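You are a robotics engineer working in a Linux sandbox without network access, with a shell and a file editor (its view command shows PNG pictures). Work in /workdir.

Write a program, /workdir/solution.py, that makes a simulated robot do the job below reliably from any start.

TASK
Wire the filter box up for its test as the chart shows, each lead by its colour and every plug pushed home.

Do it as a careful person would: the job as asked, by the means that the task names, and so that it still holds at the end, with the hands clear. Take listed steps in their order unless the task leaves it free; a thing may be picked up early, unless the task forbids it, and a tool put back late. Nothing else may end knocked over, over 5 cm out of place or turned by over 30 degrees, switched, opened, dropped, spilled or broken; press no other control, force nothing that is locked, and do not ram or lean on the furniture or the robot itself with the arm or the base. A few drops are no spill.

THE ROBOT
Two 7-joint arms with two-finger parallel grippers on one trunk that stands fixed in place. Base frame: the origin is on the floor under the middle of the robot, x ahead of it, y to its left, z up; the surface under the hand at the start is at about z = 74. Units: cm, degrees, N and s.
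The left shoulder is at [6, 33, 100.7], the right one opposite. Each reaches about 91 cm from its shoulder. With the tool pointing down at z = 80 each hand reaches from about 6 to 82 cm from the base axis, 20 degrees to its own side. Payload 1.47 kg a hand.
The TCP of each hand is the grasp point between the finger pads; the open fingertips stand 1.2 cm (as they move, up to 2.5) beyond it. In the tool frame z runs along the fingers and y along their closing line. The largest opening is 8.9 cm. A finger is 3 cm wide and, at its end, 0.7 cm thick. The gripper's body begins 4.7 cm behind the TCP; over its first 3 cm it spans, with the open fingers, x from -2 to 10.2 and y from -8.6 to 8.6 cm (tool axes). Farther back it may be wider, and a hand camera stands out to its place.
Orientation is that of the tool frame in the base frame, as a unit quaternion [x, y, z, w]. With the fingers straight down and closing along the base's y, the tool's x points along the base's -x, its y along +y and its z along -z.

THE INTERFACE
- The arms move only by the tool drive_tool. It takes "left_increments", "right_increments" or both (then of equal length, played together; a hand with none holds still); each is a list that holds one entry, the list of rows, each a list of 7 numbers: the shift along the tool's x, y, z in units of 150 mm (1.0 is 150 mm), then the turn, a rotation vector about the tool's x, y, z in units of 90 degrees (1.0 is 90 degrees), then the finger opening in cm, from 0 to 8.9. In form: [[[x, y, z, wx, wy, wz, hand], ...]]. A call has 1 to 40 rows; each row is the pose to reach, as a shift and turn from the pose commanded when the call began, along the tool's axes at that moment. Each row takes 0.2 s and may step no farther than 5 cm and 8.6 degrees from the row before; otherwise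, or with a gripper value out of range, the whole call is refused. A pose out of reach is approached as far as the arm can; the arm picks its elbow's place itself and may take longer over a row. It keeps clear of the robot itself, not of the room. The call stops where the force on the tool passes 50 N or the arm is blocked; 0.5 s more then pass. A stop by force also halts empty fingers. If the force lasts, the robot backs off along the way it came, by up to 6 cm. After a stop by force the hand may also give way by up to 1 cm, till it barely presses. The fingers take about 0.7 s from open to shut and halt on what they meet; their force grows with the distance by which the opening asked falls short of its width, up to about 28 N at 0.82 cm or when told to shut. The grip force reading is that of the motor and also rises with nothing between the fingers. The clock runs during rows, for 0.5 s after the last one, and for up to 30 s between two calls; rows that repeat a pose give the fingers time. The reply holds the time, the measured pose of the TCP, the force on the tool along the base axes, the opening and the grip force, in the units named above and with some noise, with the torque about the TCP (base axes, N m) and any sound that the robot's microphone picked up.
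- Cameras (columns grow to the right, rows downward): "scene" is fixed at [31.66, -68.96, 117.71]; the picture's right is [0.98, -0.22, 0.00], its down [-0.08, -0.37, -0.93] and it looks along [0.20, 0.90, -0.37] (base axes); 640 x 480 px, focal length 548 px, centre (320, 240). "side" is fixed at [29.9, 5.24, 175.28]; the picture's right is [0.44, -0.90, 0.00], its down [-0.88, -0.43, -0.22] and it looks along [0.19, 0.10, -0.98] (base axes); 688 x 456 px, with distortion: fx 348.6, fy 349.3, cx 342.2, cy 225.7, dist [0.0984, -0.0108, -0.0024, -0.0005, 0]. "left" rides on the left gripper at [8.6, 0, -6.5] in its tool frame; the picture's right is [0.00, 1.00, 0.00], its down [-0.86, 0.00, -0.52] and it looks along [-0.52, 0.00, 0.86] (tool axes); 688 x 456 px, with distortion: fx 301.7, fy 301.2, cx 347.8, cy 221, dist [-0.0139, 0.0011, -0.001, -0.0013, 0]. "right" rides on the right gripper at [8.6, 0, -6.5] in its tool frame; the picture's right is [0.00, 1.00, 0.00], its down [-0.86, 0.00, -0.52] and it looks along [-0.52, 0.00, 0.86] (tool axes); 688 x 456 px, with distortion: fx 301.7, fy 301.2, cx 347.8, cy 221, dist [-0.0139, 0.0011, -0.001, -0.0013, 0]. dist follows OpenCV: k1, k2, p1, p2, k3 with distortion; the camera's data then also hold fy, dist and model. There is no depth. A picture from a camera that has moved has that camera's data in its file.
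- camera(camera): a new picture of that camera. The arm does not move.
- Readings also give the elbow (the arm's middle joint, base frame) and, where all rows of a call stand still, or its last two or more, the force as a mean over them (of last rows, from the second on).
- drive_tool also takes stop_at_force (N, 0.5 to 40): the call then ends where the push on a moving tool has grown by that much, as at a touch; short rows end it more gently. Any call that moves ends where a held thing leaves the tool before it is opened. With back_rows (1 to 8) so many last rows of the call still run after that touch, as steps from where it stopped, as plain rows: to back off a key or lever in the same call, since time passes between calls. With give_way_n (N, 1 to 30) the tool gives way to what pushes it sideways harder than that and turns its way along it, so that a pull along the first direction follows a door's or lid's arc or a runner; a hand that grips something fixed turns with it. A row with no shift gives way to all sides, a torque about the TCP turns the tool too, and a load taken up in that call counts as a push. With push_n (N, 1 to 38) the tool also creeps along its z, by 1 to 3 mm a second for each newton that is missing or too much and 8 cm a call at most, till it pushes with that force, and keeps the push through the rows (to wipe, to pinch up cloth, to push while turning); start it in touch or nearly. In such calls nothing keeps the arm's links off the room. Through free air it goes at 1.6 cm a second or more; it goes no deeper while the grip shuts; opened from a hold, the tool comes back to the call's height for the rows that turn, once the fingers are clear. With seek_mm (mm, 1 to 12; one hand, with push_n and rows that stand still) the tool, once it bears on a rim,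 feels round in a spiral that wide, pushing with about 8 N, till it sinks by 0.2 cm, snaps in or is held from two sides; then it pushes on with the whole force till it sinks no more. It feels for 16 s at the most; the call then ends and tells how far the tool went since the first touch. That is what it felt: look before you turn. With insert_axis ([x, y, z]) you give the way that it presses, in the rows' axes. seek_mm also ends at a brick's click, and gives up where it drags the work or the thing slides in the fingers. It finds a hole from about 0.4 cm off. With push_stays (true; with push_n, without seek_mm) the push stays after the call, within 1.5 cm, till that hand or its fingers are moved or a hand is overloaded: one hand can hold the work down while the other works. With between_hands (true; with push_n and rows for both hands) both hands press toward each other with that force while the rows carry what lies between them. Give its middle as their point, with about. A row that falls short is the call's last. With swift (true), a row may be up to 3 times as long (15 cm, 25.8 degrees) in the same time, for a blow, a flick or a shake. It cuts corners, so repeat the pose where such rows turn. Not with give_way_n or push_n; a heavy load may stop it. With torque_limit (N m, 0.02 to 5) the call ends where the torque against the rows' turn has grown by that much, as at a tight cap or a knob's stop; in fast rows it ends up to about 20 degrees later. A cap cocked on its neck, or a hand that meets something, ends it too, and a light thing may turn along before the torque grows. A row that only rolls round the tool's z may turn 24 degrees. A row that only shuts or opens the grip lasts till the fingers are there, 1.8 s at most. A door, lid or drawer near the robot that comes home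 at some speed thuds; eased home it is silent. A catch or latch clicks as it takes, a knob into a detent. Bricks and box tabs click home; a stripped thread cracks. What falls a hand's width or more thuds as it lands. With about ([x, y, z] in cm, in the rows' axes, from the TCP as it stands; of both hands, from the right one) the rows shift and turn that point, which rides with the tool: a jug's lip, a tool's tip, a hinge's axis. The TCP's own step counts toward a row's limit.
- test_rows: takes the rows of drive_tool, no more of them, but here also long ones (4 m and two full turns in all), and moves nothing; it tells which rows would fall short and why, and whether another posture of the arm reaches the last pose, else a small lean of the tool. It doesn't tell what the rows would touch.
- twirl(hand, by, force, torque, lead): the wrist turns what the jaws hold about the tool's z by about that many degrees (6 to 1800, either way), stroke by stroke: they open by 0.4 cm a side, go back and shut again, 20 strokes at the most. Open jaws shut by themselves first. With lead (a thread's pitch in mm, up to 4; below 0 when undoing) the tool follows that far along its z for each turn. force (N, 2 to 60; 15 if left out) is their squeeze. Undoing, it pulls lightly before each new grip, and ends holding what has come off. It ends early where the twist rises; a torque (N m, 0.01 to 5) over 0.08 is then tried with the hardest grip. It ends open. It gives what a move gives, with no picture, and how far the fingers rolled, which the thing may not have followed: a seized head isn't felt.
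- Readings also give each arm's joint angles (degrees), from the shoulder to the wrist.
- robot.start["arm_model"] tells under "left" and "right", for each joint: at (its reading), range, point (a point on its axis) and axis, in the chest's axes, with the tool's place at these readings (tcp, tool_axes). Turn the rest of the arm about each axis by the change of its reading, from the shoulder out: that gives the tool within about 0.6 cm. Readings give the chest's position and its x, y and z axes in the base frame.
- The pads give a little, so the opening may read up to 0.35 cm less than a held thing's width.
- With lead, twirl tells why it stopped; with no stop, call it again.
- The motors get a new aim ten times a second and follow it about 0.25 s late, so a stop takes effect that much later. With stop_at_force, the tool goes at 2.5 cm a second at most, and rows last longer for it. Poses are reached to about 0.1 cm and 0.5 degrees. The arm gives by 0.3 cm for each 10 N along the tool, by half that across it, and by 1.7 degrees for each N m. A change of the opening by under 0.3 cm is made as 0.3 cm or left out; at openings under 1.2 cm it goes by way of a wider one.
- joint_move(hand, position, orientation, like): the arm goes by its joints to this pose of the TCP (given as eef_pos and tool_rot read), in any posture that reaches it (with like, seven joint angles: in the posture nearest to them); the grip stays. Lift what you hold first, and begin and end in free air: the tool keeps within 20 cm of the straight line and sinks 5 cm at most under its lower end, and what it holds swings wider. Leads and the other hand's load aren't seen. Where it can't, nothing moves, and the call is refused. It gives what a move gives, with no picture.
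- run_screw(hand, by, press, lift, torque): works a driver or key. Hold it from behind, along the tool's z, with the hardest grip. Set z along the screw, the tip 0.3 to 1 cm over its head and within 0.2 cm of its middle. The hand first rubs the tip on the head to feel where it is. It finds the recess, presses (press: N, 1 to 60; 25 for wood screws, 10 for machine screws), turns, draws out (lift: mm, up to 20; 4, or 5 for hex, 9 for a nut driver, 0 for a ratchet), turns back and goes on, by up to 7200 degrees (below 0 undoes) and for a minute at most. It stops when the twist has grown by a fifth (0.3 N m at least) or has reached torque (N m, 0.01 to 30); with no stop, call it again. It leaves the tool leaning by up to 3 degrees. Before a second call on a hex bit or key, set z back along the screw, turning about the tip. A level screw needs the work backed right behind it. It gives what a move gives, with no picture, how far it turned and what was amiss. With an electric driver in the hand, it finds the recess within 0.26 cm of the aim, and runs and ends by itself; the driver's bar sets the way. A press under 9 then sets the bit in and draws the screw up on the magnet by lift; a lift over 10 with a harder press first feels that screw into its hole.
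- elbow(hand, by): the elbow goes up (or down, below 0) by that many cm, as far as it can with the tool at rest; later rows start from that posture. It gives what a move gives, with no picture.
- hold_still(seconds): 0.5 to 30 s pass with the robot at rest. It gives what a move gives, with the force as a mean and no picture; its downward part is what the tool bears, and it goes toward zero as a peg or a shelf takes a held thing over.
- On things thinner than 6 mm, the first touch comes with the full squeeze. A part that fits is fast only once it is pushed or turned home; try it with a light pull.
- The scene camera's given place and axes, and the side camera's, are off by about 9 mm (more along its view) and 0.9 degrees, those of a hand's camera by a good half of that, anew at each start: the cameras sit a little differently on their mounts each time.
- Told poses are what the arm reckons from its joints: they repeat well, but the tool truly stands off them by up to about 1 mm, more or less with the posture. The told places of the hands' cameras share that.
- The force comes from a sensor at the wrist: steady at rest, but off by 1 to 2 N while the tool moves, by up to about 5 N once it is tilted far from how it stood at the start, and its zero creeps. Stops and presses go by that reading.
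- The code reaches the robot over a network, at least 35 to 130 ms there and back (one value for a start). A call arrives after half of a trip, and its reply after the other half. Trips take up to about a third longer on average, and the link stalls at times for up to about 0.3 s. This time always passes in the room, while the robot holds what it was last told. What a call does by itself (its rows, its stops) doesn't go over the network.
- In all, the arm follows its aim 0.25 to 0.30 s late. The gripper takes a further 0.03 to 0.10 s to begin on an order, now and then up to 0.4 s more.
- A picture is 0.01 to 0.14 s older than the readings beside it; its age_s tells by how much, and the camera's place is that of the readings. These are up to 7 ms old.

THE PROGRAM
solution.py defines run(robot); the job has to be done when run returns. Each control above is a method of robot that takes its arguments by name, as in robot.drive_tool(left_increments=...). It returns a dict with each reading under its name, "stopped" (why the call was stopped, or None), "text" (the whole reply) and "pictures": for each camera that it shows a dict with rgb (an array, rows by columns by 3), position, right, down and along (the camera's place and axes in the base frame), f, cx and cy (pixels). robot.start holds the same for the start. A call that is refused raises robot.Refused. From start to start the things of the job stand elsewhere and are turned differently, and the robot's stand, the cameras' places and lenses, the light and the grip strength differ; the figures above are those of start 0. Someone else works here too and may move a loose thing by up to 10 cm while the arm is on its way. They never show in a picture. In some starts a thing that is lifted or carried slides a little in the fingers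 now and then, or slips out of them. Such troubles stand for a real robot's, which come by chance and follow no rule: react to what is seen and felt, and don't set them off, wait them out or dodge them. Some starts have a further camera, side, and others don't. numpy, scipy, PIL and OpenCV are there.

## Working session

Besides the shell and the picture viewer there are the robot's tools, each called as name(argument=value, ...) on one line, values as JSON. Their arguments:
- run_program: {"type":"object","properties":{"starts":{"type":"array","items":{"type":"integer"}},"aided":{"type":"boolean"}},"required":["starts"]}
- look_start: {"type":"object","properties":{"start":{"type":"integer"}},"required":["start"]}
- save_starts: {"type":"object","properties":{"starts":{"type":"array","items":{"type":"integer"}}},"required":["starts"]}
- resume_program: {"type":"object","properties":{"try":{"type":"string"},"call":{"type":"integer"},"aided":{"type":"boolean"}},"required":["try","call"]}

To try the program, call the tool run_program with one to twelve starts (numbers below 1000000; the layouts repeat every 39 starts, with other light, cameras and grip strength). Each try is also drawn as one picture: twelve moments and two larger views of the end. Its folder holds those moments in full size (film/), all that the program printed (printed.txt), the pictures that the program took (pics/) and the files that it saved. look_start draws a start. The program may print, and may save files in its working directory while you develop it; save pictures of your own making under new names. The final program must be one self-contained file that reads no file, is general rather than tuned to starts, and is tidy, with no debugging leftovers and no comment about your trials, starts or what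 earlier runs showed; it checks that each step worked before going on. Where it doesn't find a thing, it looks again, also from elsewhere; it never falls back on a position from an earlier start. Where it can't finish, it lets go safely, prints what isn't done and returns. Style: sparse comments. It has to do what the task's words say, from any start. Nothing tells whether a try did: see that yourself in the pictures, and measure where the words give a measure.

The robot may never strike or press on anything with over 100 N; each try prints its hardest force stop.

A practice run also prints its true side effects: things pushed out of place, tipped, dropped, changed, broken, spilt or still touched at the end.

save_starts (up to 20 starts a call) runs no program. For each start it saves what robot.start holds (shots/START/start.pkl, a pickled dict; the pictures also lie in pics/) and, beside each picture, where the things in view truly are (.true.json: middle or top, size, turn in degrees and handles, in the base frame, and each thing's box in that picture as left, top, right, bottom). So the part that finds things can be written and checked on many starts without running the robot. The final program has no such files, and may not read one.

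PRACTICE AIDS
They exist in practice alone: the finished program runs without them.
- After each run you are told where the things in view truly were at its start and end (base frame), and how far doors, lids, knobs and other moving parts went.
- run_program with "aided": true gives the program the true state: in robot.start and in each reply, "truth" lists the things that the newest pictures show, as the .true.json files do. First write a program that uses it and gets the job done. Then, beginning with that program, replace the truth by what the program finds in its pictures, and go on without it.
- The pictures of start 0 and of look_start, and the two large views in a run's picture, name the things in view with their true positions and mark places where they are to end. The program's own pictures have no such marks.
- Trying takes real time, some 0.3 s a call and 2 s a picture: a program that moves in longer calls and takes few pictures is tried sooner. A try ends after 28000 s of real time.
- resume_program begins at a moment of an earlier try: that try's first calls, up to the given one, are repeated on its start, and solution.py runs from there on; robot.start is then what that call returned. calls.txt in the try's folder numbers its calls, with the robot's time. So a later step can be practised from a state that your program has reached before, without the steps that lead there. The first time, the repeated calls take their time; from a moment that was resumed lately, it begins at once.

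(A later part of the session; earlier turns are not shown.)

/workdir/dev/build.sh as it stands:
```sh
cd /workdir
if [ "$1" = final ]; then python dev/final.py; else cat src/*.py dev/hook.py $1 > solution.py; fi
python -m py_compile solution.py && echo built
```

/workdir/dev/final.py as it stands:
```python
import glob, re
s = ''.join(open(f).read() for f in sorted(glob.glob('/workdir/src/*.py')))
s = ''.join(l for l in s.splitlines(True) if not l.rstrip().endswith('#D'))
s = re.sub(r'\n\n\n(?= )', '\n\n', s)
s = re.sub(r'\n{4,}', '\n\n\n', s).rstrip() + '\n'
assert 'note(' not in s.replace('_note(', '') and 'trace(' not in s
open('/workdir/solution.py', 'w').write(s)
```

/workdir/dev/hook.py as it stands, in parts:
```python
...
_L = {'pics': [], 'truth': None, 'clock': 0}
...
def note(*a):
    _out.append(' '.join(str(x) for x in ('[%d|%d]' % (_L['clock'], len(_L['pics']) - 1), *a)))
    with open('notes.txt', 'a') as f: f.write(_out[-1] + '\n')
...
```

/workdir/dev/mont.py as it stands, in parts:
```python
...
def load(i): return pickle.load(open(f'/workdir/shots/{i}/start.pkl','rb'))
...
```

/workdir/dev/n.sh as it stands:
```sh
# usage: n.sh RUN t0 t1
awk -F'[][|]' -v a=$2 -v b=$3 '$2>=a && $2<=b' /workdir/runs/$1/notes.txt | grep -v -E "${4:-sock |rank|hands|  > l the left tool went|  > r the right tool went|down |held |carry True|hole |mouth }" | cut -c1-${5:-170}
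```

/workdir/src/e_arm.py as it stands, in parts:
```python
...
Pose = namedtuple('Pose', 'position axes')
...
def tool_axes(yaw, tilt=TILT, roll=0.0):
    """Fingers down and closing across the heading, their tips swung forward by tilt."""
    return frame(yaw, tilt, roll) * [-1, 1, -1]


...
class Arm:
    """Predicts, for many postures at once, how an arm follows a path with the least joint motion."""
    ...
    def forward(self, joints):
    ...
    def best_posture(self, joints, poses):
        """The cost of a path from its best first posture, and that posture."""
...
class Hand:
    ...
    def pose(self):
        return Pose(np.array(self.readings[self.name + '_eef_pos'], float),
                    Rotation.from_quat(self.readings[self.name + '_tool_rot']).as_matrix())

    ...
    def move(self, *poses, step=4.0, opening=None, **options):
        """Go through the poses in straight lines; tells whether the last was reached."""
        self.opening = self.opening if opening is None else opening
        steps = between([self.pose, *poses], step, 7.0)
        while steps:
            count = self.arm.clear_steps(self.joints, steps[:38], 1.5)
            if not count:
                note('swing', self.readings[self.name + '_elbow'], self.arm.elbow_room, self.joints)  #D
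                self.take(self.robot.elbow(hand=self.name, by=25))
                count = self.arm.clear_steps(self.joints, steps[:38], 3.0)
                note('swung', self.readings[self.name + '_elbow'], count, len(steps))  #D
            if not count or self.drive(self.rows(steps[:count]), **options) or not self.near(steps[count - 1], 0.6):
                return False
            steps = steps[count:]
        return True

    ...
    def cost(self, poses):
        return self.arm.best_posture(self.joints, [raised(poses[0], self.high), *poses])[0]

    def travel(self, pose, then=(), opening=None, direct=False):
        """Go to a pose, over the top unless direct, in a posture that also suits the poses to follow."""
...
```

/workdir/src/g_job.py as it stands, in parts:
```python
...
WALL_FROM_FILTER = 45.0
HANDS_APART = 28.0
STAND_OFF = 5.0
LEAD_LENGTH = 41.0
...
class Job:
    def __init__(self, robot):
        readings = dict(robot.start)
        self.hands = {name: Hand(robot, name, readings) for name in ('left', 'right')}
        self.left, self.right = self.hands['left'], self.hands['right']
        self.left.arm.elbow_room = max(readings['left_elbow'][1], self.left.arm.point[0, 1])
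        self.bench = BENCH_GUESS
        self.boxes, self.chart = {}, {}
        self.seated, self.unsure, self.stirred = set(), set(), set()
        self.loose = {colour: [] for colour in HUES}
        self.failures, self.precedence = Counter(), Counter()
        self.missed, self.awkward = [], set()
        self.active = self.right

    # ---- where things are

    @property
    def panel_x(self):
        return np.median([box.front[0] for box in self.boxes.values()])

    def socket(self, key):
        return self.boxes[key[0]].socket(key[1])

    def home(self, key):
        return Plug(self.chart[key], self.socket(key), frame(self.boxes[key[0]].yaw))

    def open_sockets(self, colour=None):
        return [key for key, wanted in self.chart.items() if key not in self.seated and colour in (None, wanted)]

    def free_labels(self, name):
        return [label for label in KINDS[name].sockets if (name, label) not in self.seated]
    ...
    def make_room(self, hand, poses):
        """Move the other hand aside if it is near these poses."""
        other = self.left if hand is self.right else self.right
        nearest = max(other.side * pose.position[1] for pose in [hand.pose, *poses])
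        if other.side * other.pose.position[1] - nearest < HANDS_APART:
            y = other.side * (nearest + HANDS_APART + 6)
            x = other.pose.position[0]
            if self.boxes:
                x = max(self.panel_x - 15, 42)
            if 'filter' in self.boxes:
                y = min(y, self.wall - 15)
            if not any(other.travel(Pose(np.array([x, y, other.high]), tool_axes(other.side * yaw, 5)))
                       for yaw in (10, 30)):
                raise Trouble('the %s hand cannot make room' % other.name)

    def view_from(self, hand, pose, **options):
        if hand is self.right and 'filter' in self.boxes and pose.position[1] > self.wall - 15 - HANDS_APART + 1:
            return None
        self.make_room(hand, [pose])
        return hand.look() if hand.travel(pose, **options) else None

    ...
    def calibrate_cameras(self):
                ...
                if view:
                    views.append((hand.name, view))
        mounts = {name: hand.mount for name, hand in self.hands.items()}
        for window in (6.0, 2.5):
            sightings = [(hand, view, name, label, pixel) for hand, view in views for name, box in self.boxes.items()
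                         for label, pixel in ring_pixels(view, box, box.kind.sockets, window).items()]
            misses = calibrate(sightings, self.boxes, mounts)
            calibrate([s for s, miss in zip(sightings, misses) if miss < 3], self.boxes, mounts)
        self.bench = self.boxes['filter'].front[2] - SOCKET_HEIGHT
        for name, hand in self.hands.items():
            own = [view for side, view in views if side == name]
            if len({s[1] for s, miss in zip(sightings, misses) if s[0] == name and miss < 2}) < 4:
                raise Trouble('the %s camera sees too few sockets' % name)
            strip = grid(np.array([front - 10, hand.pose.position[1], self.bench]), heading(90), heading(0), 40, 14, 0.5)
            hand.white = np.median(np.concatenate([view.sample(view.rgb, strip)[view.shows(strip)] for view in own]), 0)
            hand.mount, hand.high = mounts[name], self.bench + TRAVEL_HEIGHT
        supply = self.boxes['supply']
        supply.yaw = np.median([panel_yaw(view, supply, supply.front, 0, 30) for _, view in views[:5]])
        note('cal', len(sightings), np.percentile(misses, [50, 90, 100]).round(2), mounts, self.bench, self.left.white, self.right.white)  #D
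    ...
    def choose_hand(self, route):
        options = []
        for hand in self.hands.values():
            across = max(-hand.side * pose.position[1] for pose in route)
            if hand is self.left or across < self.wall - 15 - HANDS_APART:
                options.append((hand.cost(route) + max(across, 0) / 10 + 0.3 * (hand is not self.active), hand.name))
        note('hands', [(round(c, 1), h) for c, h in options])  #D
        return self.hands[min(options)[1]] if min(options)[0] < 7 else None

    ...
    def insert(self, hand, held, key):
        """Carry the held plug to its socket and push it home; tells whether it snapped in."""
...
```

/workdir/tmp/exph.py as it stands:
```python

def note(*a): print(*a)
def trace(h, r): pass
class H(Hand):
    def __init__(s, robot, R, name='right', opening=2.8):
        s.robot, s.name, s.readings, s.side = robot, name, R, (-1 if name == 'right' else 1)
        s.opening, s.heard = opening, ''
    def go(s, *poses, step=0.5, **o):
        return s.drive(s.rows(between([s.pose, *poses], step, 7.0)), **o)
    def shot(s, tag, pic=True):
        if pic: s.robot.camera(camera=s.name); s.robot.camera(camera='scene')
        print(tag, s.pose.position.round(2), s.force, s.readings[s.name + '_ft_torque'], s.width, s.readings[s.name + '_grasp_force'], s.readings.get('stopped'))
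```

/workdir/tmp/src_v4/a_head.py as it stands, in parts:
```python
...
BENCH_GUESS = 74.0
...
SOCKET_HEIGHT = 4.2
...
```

run_program(starts=[40,42,45,47,51,54], aided=true)

```text
start 40: the program ran to its end; ended at 619 s after 358 calls; force stops 0; side effects: none; picture: runs/029_start40/film.png
truly, at the start (base frame, cm): red lead middle [44.2, 27.0, 74.3]; red plug middle [56.5, 30.2, 74.7], turned -92.0 degrees; red plug middle [56.2, 23.0, 74.7], turned -92.0 degrees; yellow lead middle [43.5, 17.0, 74.3]; yellow plug middle [56.1, 19.5, 74.7], turned -95.0 degrees; yellow plug middle [55.5, 12.3, 74.7], turned -95.0 degrees; green lead middle [36.0, -3.0, 74.3]; green plug middle [45.7, 5.6, 74.7], turned -64.0 degrees; green plug middle [48.7, -0.9, 74.7], turned -67.0 degrees; blue lead middle [37.2, -12.5, 74.4]; blue plug middle [49.8, -15.5, 74.7], turned -120.0 degrees; blue plug middle [46.1, -21.7, 74.7], turned -120.0 degrees; power unit middle [68.0, 31.5, 78.2], turned -90.0 degrees; filter box middle [68.0, 19.0, 77.7], turned -90.0 degrees; signal generator middle [67.5, -17.5, 78.7], turned -90.0 degrees; oscilloscope middle [67.6, 1.0, 80.7], turned -90.0 degrees
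truly, at the end (base frame, cm): red lead middle [48.7, 27.3, 76.2]; red plug middle [60.6, 31.5, 78.3], turned -90.0 degrees; red plug middle [60.7, 23.8, 78.2], turned -90.0 degrees; yellow lead middle [48.9, 12.6, 76.0]; yellow plug middle [60.9, 19.0, 78.2], turned -90.0 degrees; yellow plug middle [60.8, 6.6, 78.2], turned -89.0 degrees; green lead middle [50.7, 0.4, 76.5]; green plug middle [60.9, 14.2, 78.2], turned -90.0 degrees; green plug middle [60.9, -13.5, 78.2], turned -90.0 degrees; blue lead middle [49.1, -12.2, 76.0]; blue plug middle [60.9, -4.6, 78.2], turned -90.0 degrees; blue plug middle [60.8, -20.5, 78.2], turned -90.0 degrees; signal generator middle [67.6, -17.5, 78.7], turned -90.0 degrees; filter box middle [68.1, 19.0, 77.7], turned -90.0 degrees; oscilloscope middle [67.6, 1.0, 80.7], turned -90.0 degrees; power unit middle [68.1, 31.5, 78.2], turned -90.0 degrees
END {'==': 12, 'drag ': 1, 'press gap': 7, 'no hole': 1, 'regrip': 1, 'lost box': 1, 'BOX MOVED': 1, 'seek': 2}

start 42: the program ran to its end; ended at 606 s after 325 calls; force stops 0; side effects: none; picture: runs/029_start42/film.png
truly, at the start (base frame, cm): red lead middle [32.2, 21.9, 74.3]; red plug middle [44.4, 18.5, 74.7], turned -122.0 degrees; red plug middle [40.6, 12.4, 74.7], turned -122.0 degrees; yellow lead middle [33.7, -6.3, 74.3]; yellow plug middle [45.0, -0.3, 74.7], turned -77.0 degrees; yellow plug middle [46.6, -7.3, 74.7], turned -77.0 degrees; green lead middle [31.2, -16.5, 74.3]; green plug middle [44.1, -14.9, 74.7], turned -99.0 degrees; green plug middle [42.7, -22.0, 74.7], turned -101.0 degrees; blue lead middle [30.4, -30.0, 74.3]; blue plug middle [43.1, -27.5, 74.7], turned -95.0 degrees; blue plug middle [42.4, -34.7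, 74.7], turned -95.0 degrees; signal generator middle [56.7, -33.5, 78.7], turned -91.0 degrees; oscilloscope middle [57.5, -14.0, 80.7], turned -90.0 degrees; filter box middle [58.0, 4.0, 77.7], turned -90.0 degrees; power unit middle [57.2, 18.5, 78.2], turned -79.0 degrees
truly, at the end (base frame, cm): red lead middle [38.5, 12.2, 76.1]; red plug middle [50.1, 17.0, 78.2], turned -79.0 degrees; red plug middle [50.7, 8.8, 78.2], turned -90.0 degrees; yellow lead middle [38.9, -2.3, 75.9]; yellow plug middle [50.9, 4.0, 78.2], turned -90.0 degrees; yellow plug middle [50.9, -8.4, 78.2], turned -90.0 degrees; green lead middle [40.6, -14.9, 76.3]; green plug middle [50.9, -0.8, 78.2], turned -90.0 degrees; green plug middle [50.1, -29.4, 78.2], turned -90.0 degrees; blue lead middle [40.8, -27.7, 76.1]; blue plug middle [50.1, -36.4, 78.2], turned -91.0 degrees; blue plug middle [50.9, -19.6, 78.2], turned -90.0 degrees; signal generator middle [56.9, -33.5, 78.7], turned -90.0 degrees; filter box middle [58.1, 4.0, 77.7], turned -90.0 degrees; oscilloscope middle [57.6, -14.0, 80.7], turned -90.0 degrees; power unit middle [57.4, 18.4, 78.2], turned -79.0 degrees
END {'==': 11, 'drag ': 1, 'press gap': 7, 'no hole': 1, 'regrip': 1, 'lost box': 2, 'BOX MOVED': 1, 'seek': 3}

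start 45: the program ran to its end; ended at 564 s after 304 calls; force stops 0; side effects: none; picture: runs/029_start45/film.png
truly, at the start (base frame, cm): red lead middle [33.6, 24.2, 74.3]; red plug middle [45.3, 29.1, 74.7], turned -84.0 degrees; red plug middle [46.0, 21.9, 74.7], turned -84.0 degrees; yellow lead middle [34.8, 4.9, 74.3]; yellow plug middle [47.2, 8.7, 74.7], turned -90.0 degrees; yellow plug middle [47.2, 1.5, 74.7], turned -90.0 degrees; green lead middle [36.5, -9.1, 74.3]; green plug middle [47.9, -3.2, 74.7], turned -79.0 degrees; green plug middle [49.4, -10.2, 74.7], turned -79.0 degrees; blue lead middle [27.7, -22.1, 74.2]; blue plug middle [40.1, -18.5, 74.7], turned -90.0 degrees; blue plug middle [40.1, -25.7, 74.7], turned -90.0 degrees; oscilloscope middle [62.5, -4.0, 80.7], turned -90.0 degrees; signal generator middle [62.5, -22.5, 78.7], turned -90.0 degrees; filter box middle [63.0, 14.0, 77.7], turned -90.0 degrees; power unit middle [63.0, 26.5, 78.2], turned -90.0 degrees
truly, at the end (base frame, cm): red lead middle [43.8, 22.9, 76.1]; red plug middle [55.7, 26.5, 78.2], turned -90.0 degrees; red plug middle [55.7, 18.8, 78.2], turned -90.0 degrees; yellow lead middle [43.9, 7.6, 76.0]; yellow plug middle [55.9, 14.0, 78.2], turned -90.0 degrees; yellow plug middle [55.9, 1.6, 78.2], turned -90.0 degrees; green lead middle [45.7, -4.7, 76.5]; green plug middle [55.9, 9.2, 78.2], turned -90.0 degrees; green plug middle [55.9, -18.5, 78.2], turned -90.0 degrees; blue lead middle [44.0, -17.6, 76.0]; blue plug middle [55.8, -9.6, 78.2], turned -90.0 degrees; blue plug middle [55.8, -25.5, 78.2], turned -90.0 degrees; signal generator middle [62.6, -22.5, 78.7], turned -90.0 degrees; filter box middle [63.1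, 14.0, 77.7], turned -90.0 degrees; oscilloscope middle [62.6, -4.0, 80.7], turned -90.0 degrees; power unit middle [63.1, 26.5, 78.2], turned -90.0 degrees
END {'==': 12, 'press gap': 7, 'no hole': 2, 'lost box': 3, 'BOX MOVED': 1, 'seek': 2}

start 47: the program ran to its end; ended at 625 s after 357 calls; force stops 0; side effects: none; picture: runs/029_start47/film.png
truly, at the start (base frame, cm): red lead middle [33.8, 11.8, 74.4]; red plug middle [46.1, 16.9, 74.7], turned -80.0 degrees; red plug middle [45.4, 10.3, 74.7], turned -76.0 degrees; yellow lead middle [38.5, 2.3, 74.4]; yellow plug middle [51.3, 0.6, 74.7], turned -114.0 degrees; yellow plug middle [48.4, -6.0, 74.7], turned -115.0 degrees; green lead middle [37.8, -19.2, 74.3]; green plug middle [50.7, -18.5, 74.7], turned -103.0 degrees; green plug middle [49.1, -25.5, 74.7], turned -103.0 degrees; blue lead middle [32.5, -38.5, 74.3]; blue plug middle [44.0, -32.6, 74.7], turned -79.0 degrees; blue plug middle [45.4, -39.7, 74.7], turned -79.0 degrees; signal generator middle [62.5, -32.5, 78.7], turned -90.0 degrees; oscilloscope middle [62.5, -14.0, 80.7], turned -90.0 degrees; power unit middle [62.0, 17.4, 78.2], turned -87.0 degrees; filter box middle [63.0, 4.0, 77.7], turned -90.0 degrees
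truly, at the end (base frame, cm): red lead middle [44.3, 9.0, 76.2]; red plug middle [54.6, 17.0, 78.3], turned -87.0 degrees; red plug middle [55.7, 8.8, 78.2], turned -90.0 degrees; yellow lead middle [45.5, -0.8, 76.2]; yellow plug middle [55.9, -8.3, 78.2], turned -91.0 degrees; yellow plug middle [55.9, 4.0, 78.2], turned -90.0 degrees; green lead middle [45.8, -14.6, 76.1]; green plug middle [55.9, -0.8, 78.2], turned -90.0 degrees; green plug middle [55.9, -28.5, 78.2], turned -91.0 degrees; blue lead middle [44.2, -28.6, 76.0]; blue plug middle [55.8, -19.6, 78.2], turned -90.0 degrees; blue plug middle [55.9, -35.5, 78.2], turned -90.0 degrees; signal generator middle [62.6, -32.5, 78.7], turned -90.0 degrees; filter box middle [63.1, 4.0, 77.7], turned -90.0 degrees; power unit middle [62.0, 17.4, 78.2], turned -87.0 degrees; oscilloscope middle [62.6, -14.0, 80.7], turned -90.0 degrees
END {'==': 12, 'drag ': 2, 'part ': 1, 'press gap': 7, 'regrip': 2, 'leant': 15, 'lost box': 1, 'BOX MOVED': 1, 'seek': 1}

start 51: the program ran to its end; ended at 547 s after 302 calls; force stops 0; side effects: none; picture: runs/029_start51/film.png
truly, at the start (base frame, cm): red lead middle [41.0, 15.0, 74.3]; red plug middle [53.5, 16.9, 74.7], turned -98.0 degrees; red plug middle [52.5, 9.7, 74.7], turned -98.0 degrees; yellow lead middle [43.2, -4.1, 74.3]; yellow plug middle [55.6, -0.7, 74.7], turned -91.0 degrees; yellow plug middle [55.5, -7.9, 74.7], turned -91.0 degrees; green lead middle [43.4, -19.6, 74.3]; green plug middle [54.5, -13.1, 74.7], turned -75.0 degrees; green plug middle [56.3, -20.1, 74.7], turned -81.0 degrees; blue lead middle [41.3, -26.5, 74.4]; blue plug middle [54.1, -27.8, 74.7], turned -106.0 degrees; blue plug middle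 [52.1, -32.2, 74.7], turned -102.0 degrees; filter box middle [68.0, 4.0, 77.7], turned -90.0 degrees; power unit middle [68.0, 16.5, 78.2], turned -90.0 degrees; oscilloscope middle [67.5, -14.0, 80.7], turned -90.0 degrees; signal generator middle [66.2, -33.5, 78.7], turned -94.0 degrees
truly, at the end (base frame, cm): red lead middle [48.7, 12.3, 76.2]; red plug middle [60.6, 16.5, 78.3], turned -90.0 degrees; red plug middle [60.7, 8.8, 78.2], turned -90.0 degrees; yellow lead middle [48.9, -2.4, 76.0]; yellow plug middle [60.9, 4.0, 78.2], turned -90.0 degrees; yellow plug middle [60.9, -8.4, 78.2], turned -90.0 degrees; green lead middle [50.4, -14.5, 76.5]; green plug middle [60.9, -0.8, 78.2], turned -90.0 degrees; green plug middle [60.1, -28.9, 78.2], turned -95.0 degrees; blue lead middle [48.4, -27.2, 76.0]; blue plug middle [60.8, -19.6, 78.2], turned -90.0 degrees; blue plug middle [59.5, -35.8, 78.2], turned -95.0 degrees; signal generator middle [66.5, -33.4, 78.7], turned -95.0 degrees; filter box middle [68.1, 4.0, 77.7], turned -90.0 degrees; oscilloscope middle [67.6, -14.0, 80.7], turned -90.0 degrees; power unit middle [68.1, 16.5, 78.2], turned -90.0 degrees
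END {'==': 11, 'drag ': 1, 'press gap': 7, 'regrip': 1, 'lost box': 1, 'BOX MOVED': 1, 'seek': 1}

start 54: the program ran to its end; ended at 607 s after 342 calls; force stops 0; side effects: none; picture: runs/029_start54/film.png
truly, at the start (base frame, cm): red lead middle [35.1, 9.4, 74.4]; red plug middle [42.5, 19.5, 74.7], turned -57.0 degrees; red plug middle [47.2, 13.8, 74.7], turned -53.0 degrees; yellow lead middle [34.1, 2.3, 74.4]; yellow plug middle [47.1, 1.0, 74.7], turned -111.0 degrees; yellow plug middle [44.2, -5.6, 74.7], turned -113.0 degrees; green lead middle [26.0, -13.4, 74.3]; green plug middle [38.4, -9.6, 74.7], turned -89.0 degrees; green plug middle [38.5, -16.8, 74.7], turned -89.0 degrees; blue lead middle [32.8, -30.5, 74.3]; blue plug middle [45.2, -34.1, 74.7], turned -122.0 degrees; blue plug middle [41.3, -40.2, 74.7], turned -122.0 degrees; power unit middle [58.0, 16.5, 78.2], turned -90.0 degrees; signal generator middle [57.1, -33.2, 78.7], turned -93.0 degrees; filter box middle [58.0, 4.0, 77.7], turned -90.0 degrees; oscilloscope middle [57.5, -14.0, 80.7], turned -90.0 degrees
truly, at the end (base frame, cm): red lead middle [38.9, 10.7, 76.2]; red plug middle [50.6, 16.2, 78.2], turned -89.0 degrees; red plug middle [50.7, 8.8, 78.2], turned -90.0 degrees; yellow lead middle [39.2, -0.1, 76.0]; yellow plug middle [50.9, 4.0, 78.2], turned -90.0 degrees; yellow plug middle [50.9, -8.4, 78.2], turned -90.0 degrees; green lead middle [40.8, -14.5, 76.0]; green plug middle [50.9, -0.8, 78.2], turned -90.0 degrees; green plug middle [50.6, -28.8, 78.2], turned -93.0 degrees; blue lead middle [38.8, -27.5, 76.0]; blue plug middle [50.8, -19.6, 78.2], turned -90.0 degrees; blue plug middle [50.2, -35.8, 78.2], turned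 -93.0 degrees; signal generator middle [57.1, -33.2, 78.7], turned -93.0 degrees; filter box middle [58.1, 4.0, 77.7], turned -90.0 degrees; oscilloscope middle [57.6, -14.0, 80.7], turned -90.0 degrees; power unit middle [58.0, 16.4, 78.2], turned -89.0 degrees
END {'==': 13, 'drag ': 3, 'press gap': 7, 'regrip': 3, 'seek': 2}
```

```bash
cd /workdir && grep -E "FAULT|leant|==|NOT YET|grip c|drag |regrip" runs/029_start47/notes.txt | cut -c1-210 | awk '!/leant/ || c++<4'; echo; grep -A12 "FAULT box" runs/029_start45/notes.txt | cut -c1-150; grep -E "lost box|no hole|high look|BOX" runs/029_start45/notes.txt | cut -c1-150;
```

```text
[62|18] == ('generator', 'OUT') green [ 50.3 -25.7  74.7] -14 right ('generator', 'OUT')
[66|19] grip c0.3 turn -11 open 3.5 behind 1.9 screened 0 firm 1
[96|22] == ('generator', 'SYNC') blue [ 46.6 -39.5  74.7] 11 right ('generator', 'SYNC')
[100|23] grip c0.0 turn 0 open 2.8 behind 1.9 screened 0 firm 1
[130|26] FAULT plug [-2.74 -7.06  0.  ]
[130|26] == ('filter', 'OUT') yellow [49.8 -7.  74.7] -24 right ('filter', 'OUT')
[135|26]   > l the left forearm leant on something, up to 15 N
[138|26]   > r the left forearm leant on something, up to 8 N
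[138|27] grip c0.0 turn 0 open 2.8 behind 1.9 screened 0 firm 1
[139|27]   > r the left forearm leant on something, up to 8 N
[142|27]   > r the left forearm leant on something, up to 7 N
[169|30] == ('filter', '9V') red [47.9 10.9 74.7] 13 left ('filter', '9V')
[177|31] grip c0.0 turn 0 open 2.8 behind 1.9 screened 0 firm 1
[207|34] == ('supply', '9V') red [47.6 17.2 74.7] 10 left ('supply', '9V')
[211|35] grip c0.0 turn 0 open 2.8 behind 1.9 screened 0 firm 1
[225|36] FAULT drop [45.12 16.81 83.2 ] 0.0
[227|36] NOT YET ('supply', '9V')
[232|37] == ('scope', 'CH A') yellow [56.2 -1.6 74.7] -39 right ('scope', 'CH A')
[255|40] grip c1.6 turn 12 open 2.8 behind 2.7 screened 0 firm 0
[266|40] drag [-5.6 -4.9  0.3] 0.2 [ 0.2  0.2 -0.2]
[268|41] regrip 2.1 -1.4 [49.18 -7.13 74.73] y-62 p0.0 m0.76 err [ 0.1  -0.27  0.03] -5 tilt 89
[294|44] == ('filter', 'IN') green [ 52.1 -18.5  74.7] -2 right ('filter', 'IN')
[298|45] grip c0.0 turn 0 open 2.8 behind 1.9 screened 0 firm 1
[298|45] FAULT grip [0.71 3.9  0.  ]
[307|45] NOT YET ('filter', 'IN')
[314|46] == ('filter', 'IN') green [ 52.1 -18.5  74.7] -1 right ('filter', 'IN')
[318|47] grip c0.5 turn 0 open 4.5 behind 2.7 screened 0 firm 1
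[332|48] FAULT drop [ 48.7  -16.82  83.2 ] 0.0
[335|48] NOT YET ('filter', 'IN')
[340|49] FAULT box supply [-0.22 -4.04  0.  ]
[340|49] == ('supply', '9V') red [49.  19.3 74.7] 40 left ('supply', '9V')
[350|50] grip c0.0 turn 0 open 2.8 behind 1.9 screened 0 firm 1
[382|53] == ('scope', 'TRIG') blue [ 45.4 -32.3  74.7] 2 right ('scope', 'TRIG')
[394|56] grip c0.0 turn 0 open 2.8 behind 1.9 screened 0 firm 1
[428|59] == ('filter', 'IN') green [ 54.6 -17.7  74.7] 11 right ('filter', 'IN')
[441|62] grip c2.8 turn 0 open 4.5 behind 3.2 screened 1 firm 0
[455|62] NOT YET ('filter', 'IN')
[463|63] == ('filter', 'IN') green [ 54.6 -17.6  74.7] 13 right ('filter', 'IN')
[478|66] grip c2.3 turn 0 open 2.8 behind 6.3 screened 0 firm 0
[488|66] drag [-2.4  3.8  0.3] 0.2 [0.8 0.3 0. ]
[490|67] regrip 6.3 0.3 [ 52.34 -13.48  74.73] y18 p0.0 m0.87 err [ 0.01 -0.02  0.03] -2 tilt 90

[183|30] FAULT box supply [-0.38 -5.11  0.  ]
[183|30] hands [(0.0, 'left')]
[183|30] == ('supply', '9V') red [46.8 29.2 74.7] 7 left ('supply', '9V')
[186|31] lost box supply ['9V'] None
[186|31] loose r(47,29,6) r(48,22,5) y(51,9,13) g(49,-3,12) g(51,-10,10) b(43,-14,51)
[186|31] hover [46.72 29.23 74.74] y6 p0.0 m0.93 err [ 0.03 -0.02  0.04] 0 tilt 90
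[186|31] grip c0.0 turn 0 open 2.8 behind 1.9 screened 0 firm 1
[191|31] down [ 0.02 -0.   -0.05] [ 0.7  0.  -0.1]
[193|32] shut w1.41 [-1.86  0.06  2.85] [46.73 29.28 74.7 ] y5 p-1.5 m0.88 err [0.04 0.03 0.  ] 0 tilt 90
[201|32] carry True [ 0.4 -0.1 -0.4] 1.41
[201|33] held [-0.   -0.1  -0.01] [51.71 20.63 78.35] y7 p1.8 m0.88 err [ 0.01 -0.07  0.15] 0 tilt 93
[201|33] no hole
[206|33]   > l heard: thud
[186|31] lost box supply ['9V'] None
[201|33] no hole
[304|45] no hole
[309|46] lost box filter ['9V', 'OUT', 'IN'] None
[309|46] lost box supply ['9V'] [57.03 26.38 78.24]
[309|46] BOX MOVED
[309|46] high look
```

```bash
cd /workdir && bash dev/n.sh 029_start47 118 178 "sock |rank|loose" 200 | head -48; grep -E " 1(2[5-9]|3[0-9])\.[0-9] s" runs/029_start47/calls.txt; grep -c leant runs/*/notes.txt | grep -v ":0"; grep -A12 "206|33" runs/029_start45/notes.txt | cut -c1-150 | head -14
```

```text
[121|25] push 1.53 [ 0.13  0.01 -0.09] [-1.5 -0.4 -0.6] heard: snap
[130|26] FAULT plug [-2.74 -7.06  0.  ]
[130|26] hands [(0.9, 'left'), (0.5, 'right')]
[130|26] == ('filter', 'OUT') yellow [49.8 -7.  74.7] -24 right ('filter', 'OUT')
[130|26] travel left [42. 35. 96.] as is 1.7 best 1.4 [  14.83  -25.67  -16.26  143.06   -9.33   57.1  -165.44]
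[135|26]   > l the left forearm leant on something, up to 15 N
[138|26]   > r the left forearm leant on something, up to 8 N
[138|27] hover [49.45 -6.43 74.73] y-25 p0.0 m0.93 err [-0.06  0.06  0.03] 0 tilt 90
[138|27] grip c0.0 turn 0 open 2.8 behind 1.9 screened 0 firm 1
[139|27]   > r the left forearm leant on something, up to 8 N
[142|27]   > r the left forearm leant on something, up to 7 N
[142|27] down [ 0.01  0.06 -0.03] [ 0.4 -0.2  0.1]
[144|27]   > r the left forearm leant on something, up to 7 N
[144|28] shut w1.40 [-1.85  0.01  2.89] [49.4  -6.38 74.68] y-24 p-1.3 m0.82 err [-0.09 -0.01 -0.02] 0 tilt 90
[152|28]   > r the left forearm leant on something, up to 7 N
[152|28] carry True [0.1 0.3 0. ] 1.4
[152|29] held [-0.02  0.01 -0.06] [52.13  4.05 78.23] y0 p-0.6 m0.81 err [-0.17  0.07  0.03] 0 tilt 91
[152|29] hole -0.11 -0.04 score 0.95
[154|29]   > r the left forearm leant on something, up to 7 N
[157|29]   > r the left forearm leant on something, up to 8 N
[157|29] mouth True 0.22 [-1.18  0.02 -0.04] [-4.3 -1.2  0.8]
[161|29]   > r the left forearm leant on something, up to 9 N
[161|29] push 1.33 [-0.07  0.09 -0.03] [-2.6  0.2 -0.3] heard: snap
[162|29]   > r the left forearm leant on something, up to 9 N
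[163|29]   > r the left forearm leant on something, up to 10 N
[168|29]   > r the left forearm leant on something, up to 8 N
[169|29]   > r the left forearm leant on something, up to 14 N
[169|30] hands [(0.4, 'left')]
[169|30] == ('filter', '9V') red [47.9 10.9 74.7] 13 left ('filter', '9V')
[173|30]   > r the left forearm leant on something, up to 22 N
[173|30] travel left [45. 10. 85.] as is 1.9 best 0.1 [  15.7    -9.77   17.75  131.68  -10.55   47.63 -127.52]
[175|30]   > l the left forearm leant on something, up to 8 N
[177|31] hover [48.03 10.97 74.73] y11 p0.0 m0.92 err [0.17 0.05 0.03] 0 tilt 90
[177|31] grip c0.0 turn 0 open 2.8 behind 1.9 screened 0 firm 1
89 128.4 s drive_tool
90 130.2 s drive_tool
91 130.3 s camera
92 132.8 s drive_tool
93 134.0 s drive_tool
94 135.0 s drive_tool
95 138.1 s drive_tool
96 138.1 s camera
97 139.5 s drive_tool
runs/014_start8/notes.txt:2
runs/015_start11/notes.txt:2
runs/015_start12/notes.txt:1
runs/029_start47/notes.txt:15
[206|33]   > l heard: thud
[208|33] FAULT drop [49.16 18.22 86.96] 0.0
[211|33] NOT YET ('supply', '9V')
[214|34] loose r(49,23,51) r(53,19,6) y(51,9,13) g(49,-3,12) g(51,-10,10) b(43,-14,51)
[214|34] rank [(('generator', 'OUT'), 0.0, 0.67), (('supply', '9V'), 0.0, 0.71), (('filter', '9V'), 0.0, 0.72)]
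[214|34] hands [(3.2, 'left'), (0.4, 'right')]
[214|34] == ('generator', 'OUT') green [ 50.5 -10.1  74.7] 10 right ('generator', 'OUT')
[214|34] travel right [ 48. -11.  85.] as is 1.2 best 0.1 [  39.48   -7.57   -9.41  130.74   -9.16   42.91 -154.4 ]
[220|35] loose r(49,23,51) r(53,19,6) y(51,9,13) g(51,-10,11) g(49,-3,12) b(43,-14,51)
[220|35] hover [ 50.51 -10.01  74.74] y11 p0.0 m0.91 err [-0.07 -0.03  0.04] 0 tilt 90
[220|35] grip c0.0 turn 0 open 2.8 behind 1.9 screened 0 firm 1
[225|35] down [-0.04 -0.05 -0.04] [ 0.5  0.1 -0.2]
[227|36] shut w1.41 [-1.87  0.05  2.81] [ 50.46 -10.01  74.77] y10 p-2.4 m0.88 err [-0.1   0.08  0.07] 0 tilt 89
```

```bash
cd /workdir && cat > tmp/exp4.py <<'EOF'
def run(robot):
    R = dict(robot.start)
    R.update(robot.hold_still(seconds=0.5))
    for k in R:
        if k.startswith(('left', 'right')) and ('eef' in k or 'joint' in k or 'elbow' in k or 'rot' in k): print(k, R[k])
    for c in ('scene', 'side', 'right'):
        try: robot.camera(camera=c)
        except robot.Refused: pass
EOF
cat tmp/base.py tmp/exph.py tmp/exp4.py > solution.py; python - <<'EOF'
import pickle,glob,json
s=pickle.load(open(sorted(glob.glob('/workdir/shots/*/start.pkl'))[0],'rb'))
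print(json.dumps(s['arm_model']['left']))
EOF
```

```text
{"at": [74.87, -45.17, -41.89, 125.51, -28.3, 91.18, -138.07], "range": [[-175.0, 175.0], [-116.0, 118.0], [-175.0, 175.0], [-3.0, 181.0], [-175.0, 175.0], [-95.0, 178.0], [-175.0, 175.0]], "point": [[6.0, 33.0, 0.0], [6.0, 33.0, 0.0], [0.58, 53.06, 20.66], [4.68, 51.31, 23.43], [32.5, 31.25, 30.95], [32.5, 31.25, 30.95], [38.16, 26.18, 21.25]], "axis": [[0.0, 0.0, -1.0], [0.9653, 0.261, 0.0], [0.1851, -0.6846, -0.705], [0.5958, 0.6487, -0.4735], [-0.7437, 0.6682, -0.0204], [0.6683, 0.7439, 0.0005], [-0.0001, -0.0006, 1.0]], "slides": [false, false, false, false, false, false, false], "tcp": [38.16, 26.19, 6.27], "tool_axes": [[-1.0, 0.0001, -0.0001], [0.0001, 1.0, 0.0006], [0.0001, 0.0006, -1.0]]}
```

resume_program(try="029_start47", call=94)

```text
start 47: the program ran to its end; ended at 136 s after 4 calls; force stops 0; side effects: none; picture: runs/030_start47/film.png
truly, at the start (base frame, cm): red lead middle [33.8, 11.8, 74.4]; red plug middle [46.1, 16.9, 74.7], turned -80.0 degrees; red plug middle [45.4, 10.3, 74.7], turned -76.0 degrees; yellow lead middle [38.5, 2.3, 74.4]; yellow plug middle [51.3, 0.6, 74.7], turned -114.0 degrees; yellow plug middle [48.4, -6.0, 74.7], turned -115.0 degrees; green lead middle [37.8, -19.2, 74.3]; green plug middle [50.7, -18.5, 74.7], turned -103.0 degrees; green plug middle [49.1, -25.5, 74.7], turned -103.0 degrees; blue lead middle [32.5, -38.5, 74.3]; blue plug middle [44.0, -32.6, 74.7], turned -79.0 degrees; blue plug middle [45.4, -39.7, 74.7], turned -79.0 degrees; signal generator middle [62.5, -32.5, 78.7], turned -90.0 degrees; oscilloscope middle [62.5, -14.0, 80.7], turned -90.0 degrees; power unit middle [62.0, 17.4, 78.2],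 turned -87.0 degrees; filter box middle [63.0, 4.0, 77.7], turned -90.0 degrees
truly, at the end (base frame, cm): red lead middle [33.8, 11.8, 74.4]; red plug middle [46.1, 16.9, 74.7], turned -80.0 degrees; red plug middle [45.4, 10.3, 74.7], turned -76.0 degrees; yellow lead middle [38.5, 2.3, 74.4]; yellow plug middle [51.3, 0.6, 74.7], turned -114.0 degrees; yellow plug middle [48.4, -6.0, 74.7], turned -115.0 degrees; green lead middle [41.4, -25.2, 75.2]; green plug middle [50.8, -18.4, 74.7], turned -90.0 degrees; green plug middle [55.9, -28.5, 78.2], turned -90.0 degrees; blue lead middle [39.9, -38.4, 75.2]; blue plug middle [44.2, -32.4, 74.7], turned -88.0 degrees; blue plug middle [55.9, -35.5, 78.2], turned -90.0 degrees; signal generator middle [62.6, -32.5, 78.7], turned -90.0 degrees; power unit middle [62.0, 17.4, 78.2], turned -87.0 degrees; oscilloscope middle [62.5, -14.0, 80.7], turned -90.0 degrees; filter box middle [63.0, 4.0, 77.7], turned -90.0 degrees
left_eef_pos [42.06, 35.08, 95.99]
left_tool_rot [-0.087, 0.995, 0.006, 0.044]
left_joint angles [16.4, -25.8, -17.6, 143.0, -10.3, 57.1, -164.6]
left_elbow [-1.41, 36.89, 129.28]
right_eef_pos [40.05, -35.49, 96.06]
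right_tool_rot [0.001, 1.0, -0.002, 0.024]
right_joint angles [60.6, -48.8, -52.7, 141.4, -39.6, 74.4, -149.6]
right_elbow [-0.2, -52.41, 122.41]
left joints allow a turn about the tool's z of [50.0, -360.0]
```

```bash
cd /workdir && ls runs/030_start47 runs/030_start47/pics && head -c 200 solution.py && tail -12 solution.py && grep -h -B3 -A3 leant runs/014_start8/notes.txt runs/015_start11/notes.txt runs/015_start12/notes.txt | cut -c1-200 | head -40; grep -h ELBOW runs/02[3-9]*/notes.txt | cut -c1-120 | sed -E 's/.*ELBOW/ELBOW/' | sort | uniq -c | sort -k1 -n | tail
```

```text
runs/030_start47:
calls.txt
film
film.png
pics
printed.txt
solution.py

runs/030_start47/pics:
118_scene.json
118_scene.png
119_side.json
119_side.png
120_right.json
120_right.png
"""Wire the filter box for its test, as the chart on the bench shows. Units: cm, degrees, N."""
import itertools
from collections import Counter, namedtuple

import cv2
import numpy as np
from scipy.n        return s.drive(s.rows(between([s.pose, *poses], step, 7.0)), **o)
    def shot(s, tag, pic=True):
        if pic: s.robot.camera(camera=s.name); s.robot.camera(camera='scene')
        print(tag, s.pose.position.round(2), s.force, s.readings[s.name + '_ft_torque'], s.width, s.readings[s.name + '_grasp_force'], s.readings.get('stopped'))
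def run(robot):
    R = dict(robot.start)
    R.update(robot.hold_still(seconds=0.5))
    for k in R:
        if k.startswith(('left', 'right')) and ('eef' in k or 'joint' in k or 'elbow' in k or 'rot' in k): print(k, R[k])
    for c in ('scene', 'side', 'right'):
        try: robot.camera(camera=c)
        except robot.Refused: pass
[248|42] drag [-6.  0.  0.] 0.4 0 True [ 0.   0.5 -0.1]
[252|42] NOT YET ('filter', 'OUT')
[252|42] travel left [40.  4. 96.] as is 9.4 best 0.1 [   4.09   -6.5    35.94  124.57    2.22   58.42 -141.19]
[253|42]   > l the left forearm leant on something, up to 20 N / stops so far: 1 / stopped in row 4 (left hand): the arm was blocked (forearm on something outside); the commanded pose is now the measu
[255|42]   > l the left forearm leant on something, up to 8 N / stops so far: 1
[256|42]   > l stops so far: 1
[256|43] sock ('scope', 'CH A') True m0.88 gap 0.24 aside -0.08
[256|43] sock ('supply', '9V') True m0.88 gap -0.11 aside -0.08
--
[1|0] found supply [56.1 14.  78.2] 0
[4|0] travel left [43.  3. 96.] as is 7.2 best 0.0 [  70.1    -4.08  -28.23  124.32  -10.88   52.27 -132.04]
[10|3] travel left [45.  6. 88.] as is 100.0 best 1.3 [  62.62   -7.09  -30.85  128.46    7.67   46.84 -168.94]
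[16|3]   > l the left forearm leant on something, up to 20 N / stopped in row 1 (left hand): the arm was blocked (forearm on something outside); the commanded pose is now the measured one / ELBOW 38.8
[16|3] travel left [45.  3. 85.] as is 3.9 best 0.1 [ 57.92  -8.84 -13.97 136.8  -50.48  34.68 -98.08]
[18|3]   > l the left forearm leant on something, up to 9 N
[24|7] travel left [42. 13. 96.] as is 3.3 best 0.1 [  20.89  -13.89    8.61  133.57   -1.34   56.31 -139.97]
[35|11] cal 66 [0.33 0.56 0.8 ] {'left': array([-0.27,  0.38,  0.24, -0.23, -0.28, -0.35]), 'right': array([ 0.35, -0.13, -0.94, -0.31,  0.48,  0.58])} 74.04542221576202 [152.12 145.38 132.19] [153.6 
[35|11] box scope [ 56.99 -14.04  78.25] 0.2 err [ 0.04 -0.04] 0.2
--
[1|0] found generator [ 60.8 -33.4  78.2] -4
[1|0] found supply [61.8 15.6 78.2] 0
[9|3] travel left [50.  7. 88.] as is 1.2 best 1.7 [ -42.7     2.23   70.06  120.62   10.6    48.78 -174.99]
[13|3]   > l the left forearm leant on something, up to 50 N / hardest press of base, trunk or arm so far: 33 N / stopped in row 8 (left hand): the arm was blocked (forearm on something outside); the 
[13|3] travel left [50.  4. 85.] as is 1.6 best 0.1 [-67.75  10.73 108.22 130.82 -59.42  37.25 -97.4 ]
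[13|3] swing [20.81, 38.39, 126.0] 34.82185662808371 [ -39.    27.8   75.1  125.2  -40.1   40.  -124. ]
[15|3]   > l left hand out of reach, approached as far as the arm can: row 1 / hardest press of base, trunk or arm so far: 33 N
      2 ELBOW 40.8 > 39.5
```

View /workdir/runs/030_start47/film.png

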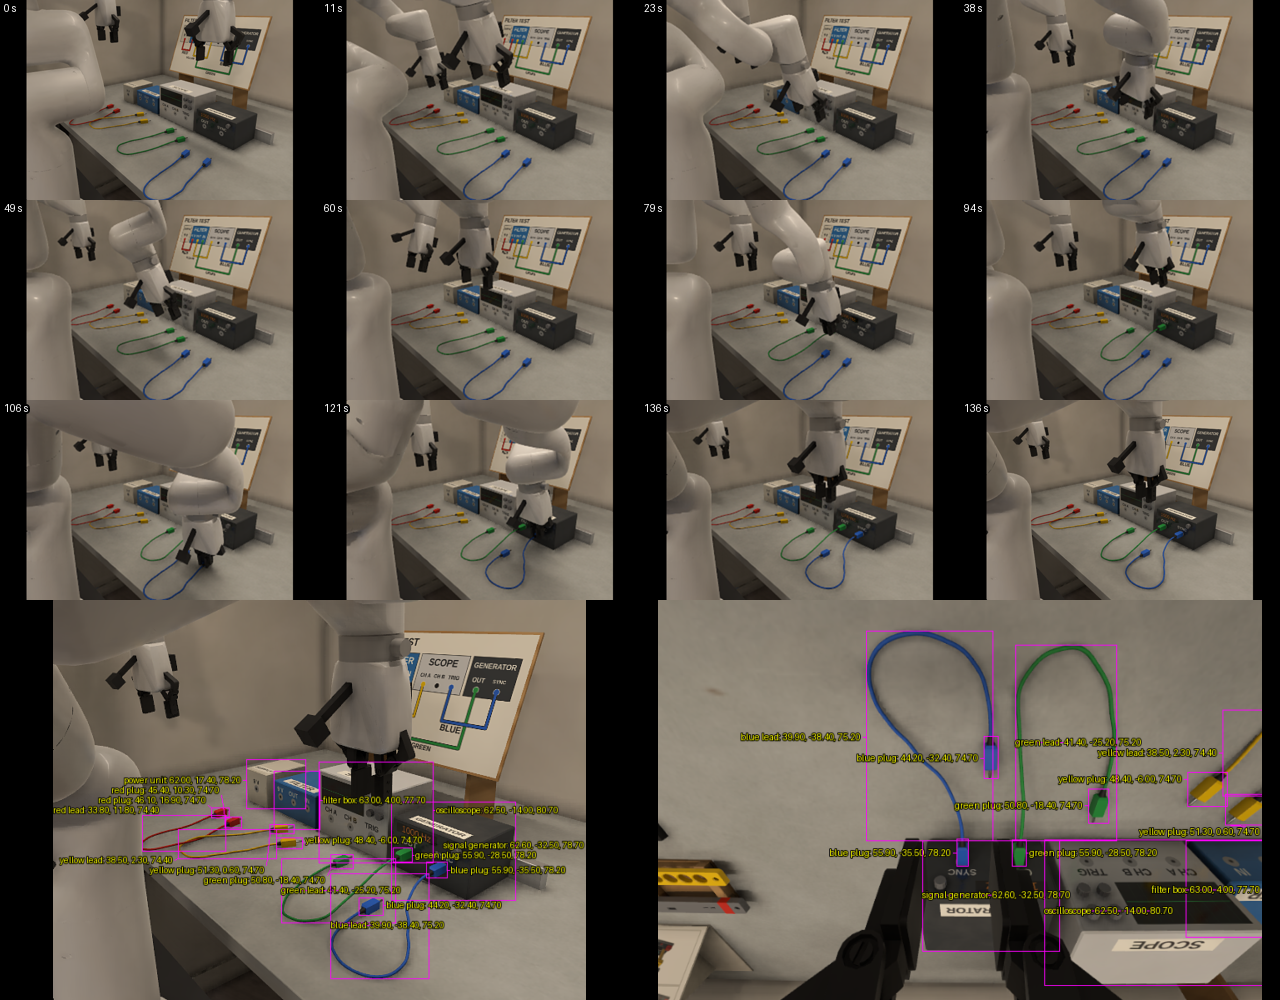

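View /workdir/runs/030_start47/pics/119_side.png

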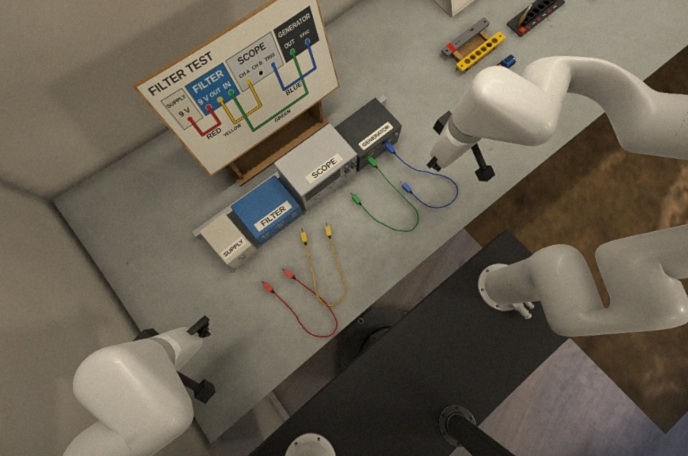

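```bash
cd /workdir && bash dev/build.sh && cat runs/030_start47/pics/119_side.json | tr -d ' \n' | cut -c1-500; echo; grep -E "found filter|box filter" runs/029_start47/notes.txt | head -3; for r in runs/02[689]_*; do grep -h -m1 "found filter" $r/notes.txt | tr -d '[]' | awk '{printf "%s ", $5}'; grep -h -m1 "box filter" $r/notes.txt | tr -d '[]' | awk '{printf "%s | ", $5}'; done
```

```text
built
{"position":[25.72,7.6,174.1],"right":[-0.6294,-0.7771,0.0],"down":[-0.7493,0.6069,-0.2651],"along":[0.206,-0.1668,-0.9642],"f":353.4,"cx":342.2,"cy":225.7,"fy":354.1,"dist":[0.0984,-0.0108,-0.0024,-0.0005,0],"model":"radial","age_s":0.096}

[2|0] found filter [58.   5.1 78.2] 0
[43|13] box filter [57.06  4.06 78.23] -0.2 err [0.06 0.06] -0.2
19.1 19.05 | 9.2 9.04 | 23.5 24.03 | 8.6 9.09 | 7.7 8.93 | 11.8 13.98 | 4.2 3.94 | 23.7 24.06 | 14.7 13.97 | 4.5 4. | 18.8 18.88 | 23.8 23.89 | 18.4 18.94 | 24.3 23.95 | 2.8 3.97 | 10.3 8.92 | 13.7 14.14 | 10.2 9.06 | 2.4 3.95 | 8. 8.94 | 24.1 24.02 | 19.4 18.88 | 4.3 4.03 | 14.4 14.01 | 5.1 4.06 | 4.5 3.87 | 4.7 3.91 | 
```

```bash
cd /workdir && python - <<'EOF'
def sub(path, a, b):
    s = open(path).read(); assert s.count(a) == 1, (path, a, s.count(a)); open(path, 'w').write(s.replace(a, b))
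f = 'src/g_job.py'
sub(f, """        if 'filter' in self.boxes:
            self.wall = self.boxes['filter'].front[1] + WALL_FROM_FILTER
            self.left.arm.elbow_room = self.wall - 13.5
""", """        if 'filter' in self.boxes:
            self.place_wall(doubt=1.5)

    def place_wall(self, doubt=0.0):
        self.wall = self.boxes['filter'].front[1] + WALL_FROM_FILTER
        self.left.arm.elbow_room = max(self.wall - FOREARM_BULGE - doubt, self.left.arm.point[0, 1] + 1)
""")
sub(f, """        self.bench = self.boxes['filter'].front[2] - SOCKET_HEIGHT
""", """        self.bench = self.boxes['filter'].front[2] - SOCKET_HEIGHT
        self.place_wall()
""")
sub(f, "HANDS_APART = 28.0\n", "FOREARM_BULGE = 13.7\nHAND_FROM_WALL = 15.5\nHANDS_APART = 28.0\n")
sub(f, """                y = min(y, self.wall - 15)
            if not any(other.travel(Pose(np.array([x, y, other.high]), tool_axes(other.side * yaw, 5)))
                       for yaw in (10, 30)):
""", """                y = min(y, self.wall - HAND_FROM_WALL)
            places = [Pose(np.array([x, y, other.high]), tool_axes(other.side * yaw, 5)) for yaw in (10, 30)]
            if not any(other.travel(place) for place in sorted(places, key=lambda place: max(other.cost([place]), 0.8))):
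""")
sub(f, "pose.position[1] > self.wall - 15 - HANDS_APART + 1:", "pose.position[1] > self.right_limit + 1:")
sub(f, "across < self.wall - 15 - HANDS_APART:", "across < self.right_limit:")
sub(f, """    def socket(self, key):
""", """    @property
    def right_limit(self):
        \"\"\"How far left the right hand may go and still leave room for the other.\"\"\"
        return self.wall - HAND_FROM_WALL - HANDS_APART

    def socket(self, key):
""")
sub(f, """        self.bench = BENCH_GUESS
""", """        self.bench, self.wall = BENCH_GUESS, np.inf
""")
sub(f, """            x = other.pose.position[0]
            if self.boxes:
                x = max(self.panel_x - 15, 42)
            if 'filter' in self.boxes:
                y = min(y, self.wall - HAND_FROM_WALL)
""", """            x = max(self.panel_x - 15, 42) if self.boxes else other.pose.position[0]
""")
sub(f, "            y = other.side * (nearest + HANDS_APART + 6)\n", "            y = min(other.side * (nearest + HANDS_APART + 6), self.wall - HAND_FROM_WALL)\n")
sub(f, "if hand is self.right and 'filter' in self.boxes and pose", "if hand is self.right and pose")
f = 'src/e_arm.py'
sub(f, "steps[:38], 1.5)", "steps[:38], 1.0)")
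sub(f, "steps[:38], 3.0)", "steps[:38], 2.0)")
EOF
cat >> dev/hook.py <<'EOF'
_trace0 = trace
def trace(hand, reply):
    _trace0(hand, reply)
    _L['elbow'] = max(_L.get('elbow', -99), reply['left_elbow'][1])
_run2 = run
def run(robot):
    _run2(robot); note('max elbow', _L['elbow'])
EOF
sed -n '/def make_room/,/def view_from/p' src/g_job.py; python - <<'EOF'
import sys; sys.path.insert(0,'/workdir/dev')
from lib import *
s=pickle.load(open(sorted(glob.glob('/workdir/shots/*/start.pkl'))[0],'rb'))
a=Arm(s['arm_model']['left'],np.array(s['chest position']),np.array(s['chest axes']),1); a.elbow_room=49-13.7
j=np.array([15.7,-9.77,17.75,131.68,-10.55,47.63,-127.52])
for x in (42,47,52):
  for y in (25,30,33.5):
    out=[]
    for yaw in (10,30):
        p=Pose(np.array([x,y,96.]),tool_axes(yaw,5)); c,q=a.best_posture(j,[p,p]); out.append('%.1f elbow %.1f'%(c,a.forward(q[None])[3][0,3,1]))
    print(x,y,out)
EOF
```

```text
    def make_room(self, hand, poses):
        """Move the other hand aside if it is near these poses."""
        other = self.left if hand is self.right else self.right
        nearest = max(other.side * pose.position[1] for pose in [hand.pose, *poses])
        if other.side * other.pose.position[1] - nearest < HANDS_APART:
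            y = min(other.side * (nearest + HANDS_APART + 6), self.wall - HAND_FROM_WALL)
            x = max(self.panel_x - 15, 42) if self.boxes else other.pose.position[0]
            places = [Pose(np.array([x, y, other.high]), tool_axes(other.side * yaw, 5)) for yaw in (10, 30)]
            if not any(other.travel(place) for place in sorted(places, key=lambda place: max(other.cost([place]), 0.8))):
                raise Trouble('the %s hand cannot make room' % other.name)

    def view_from(self, hand, pose, **options):
42 25 ['0.3 elbow 32.3', '0.0 elbow 29.9']
42 30 ['1.0 elbow 34.1', '0.0 elbow 29.8']
42 33.5 ['1.6 elbow 34.3', '0.1 elbow 29.9']
47 25 ['0.3 elbow 32.1', '0.1 elbow 29.7']
47 30 ['0.9 elbow 34.5', '0.1 elbow 29.8']
47 33.5 ['1.5 elbow 34.8', '0.1 elbow 30.1']
52 25 ['0.2 elbow 31.5', '0.1 elbow 30.2']
52 30 ['0.8 elbow 34.6', '0.1 elbow 30.3']
52 33.5 ['1.5 elbow 35.2', '0.1 elbow 30.4']
```

```bash
cd /workdir && bash dev/build.sh
```

```text
built
```

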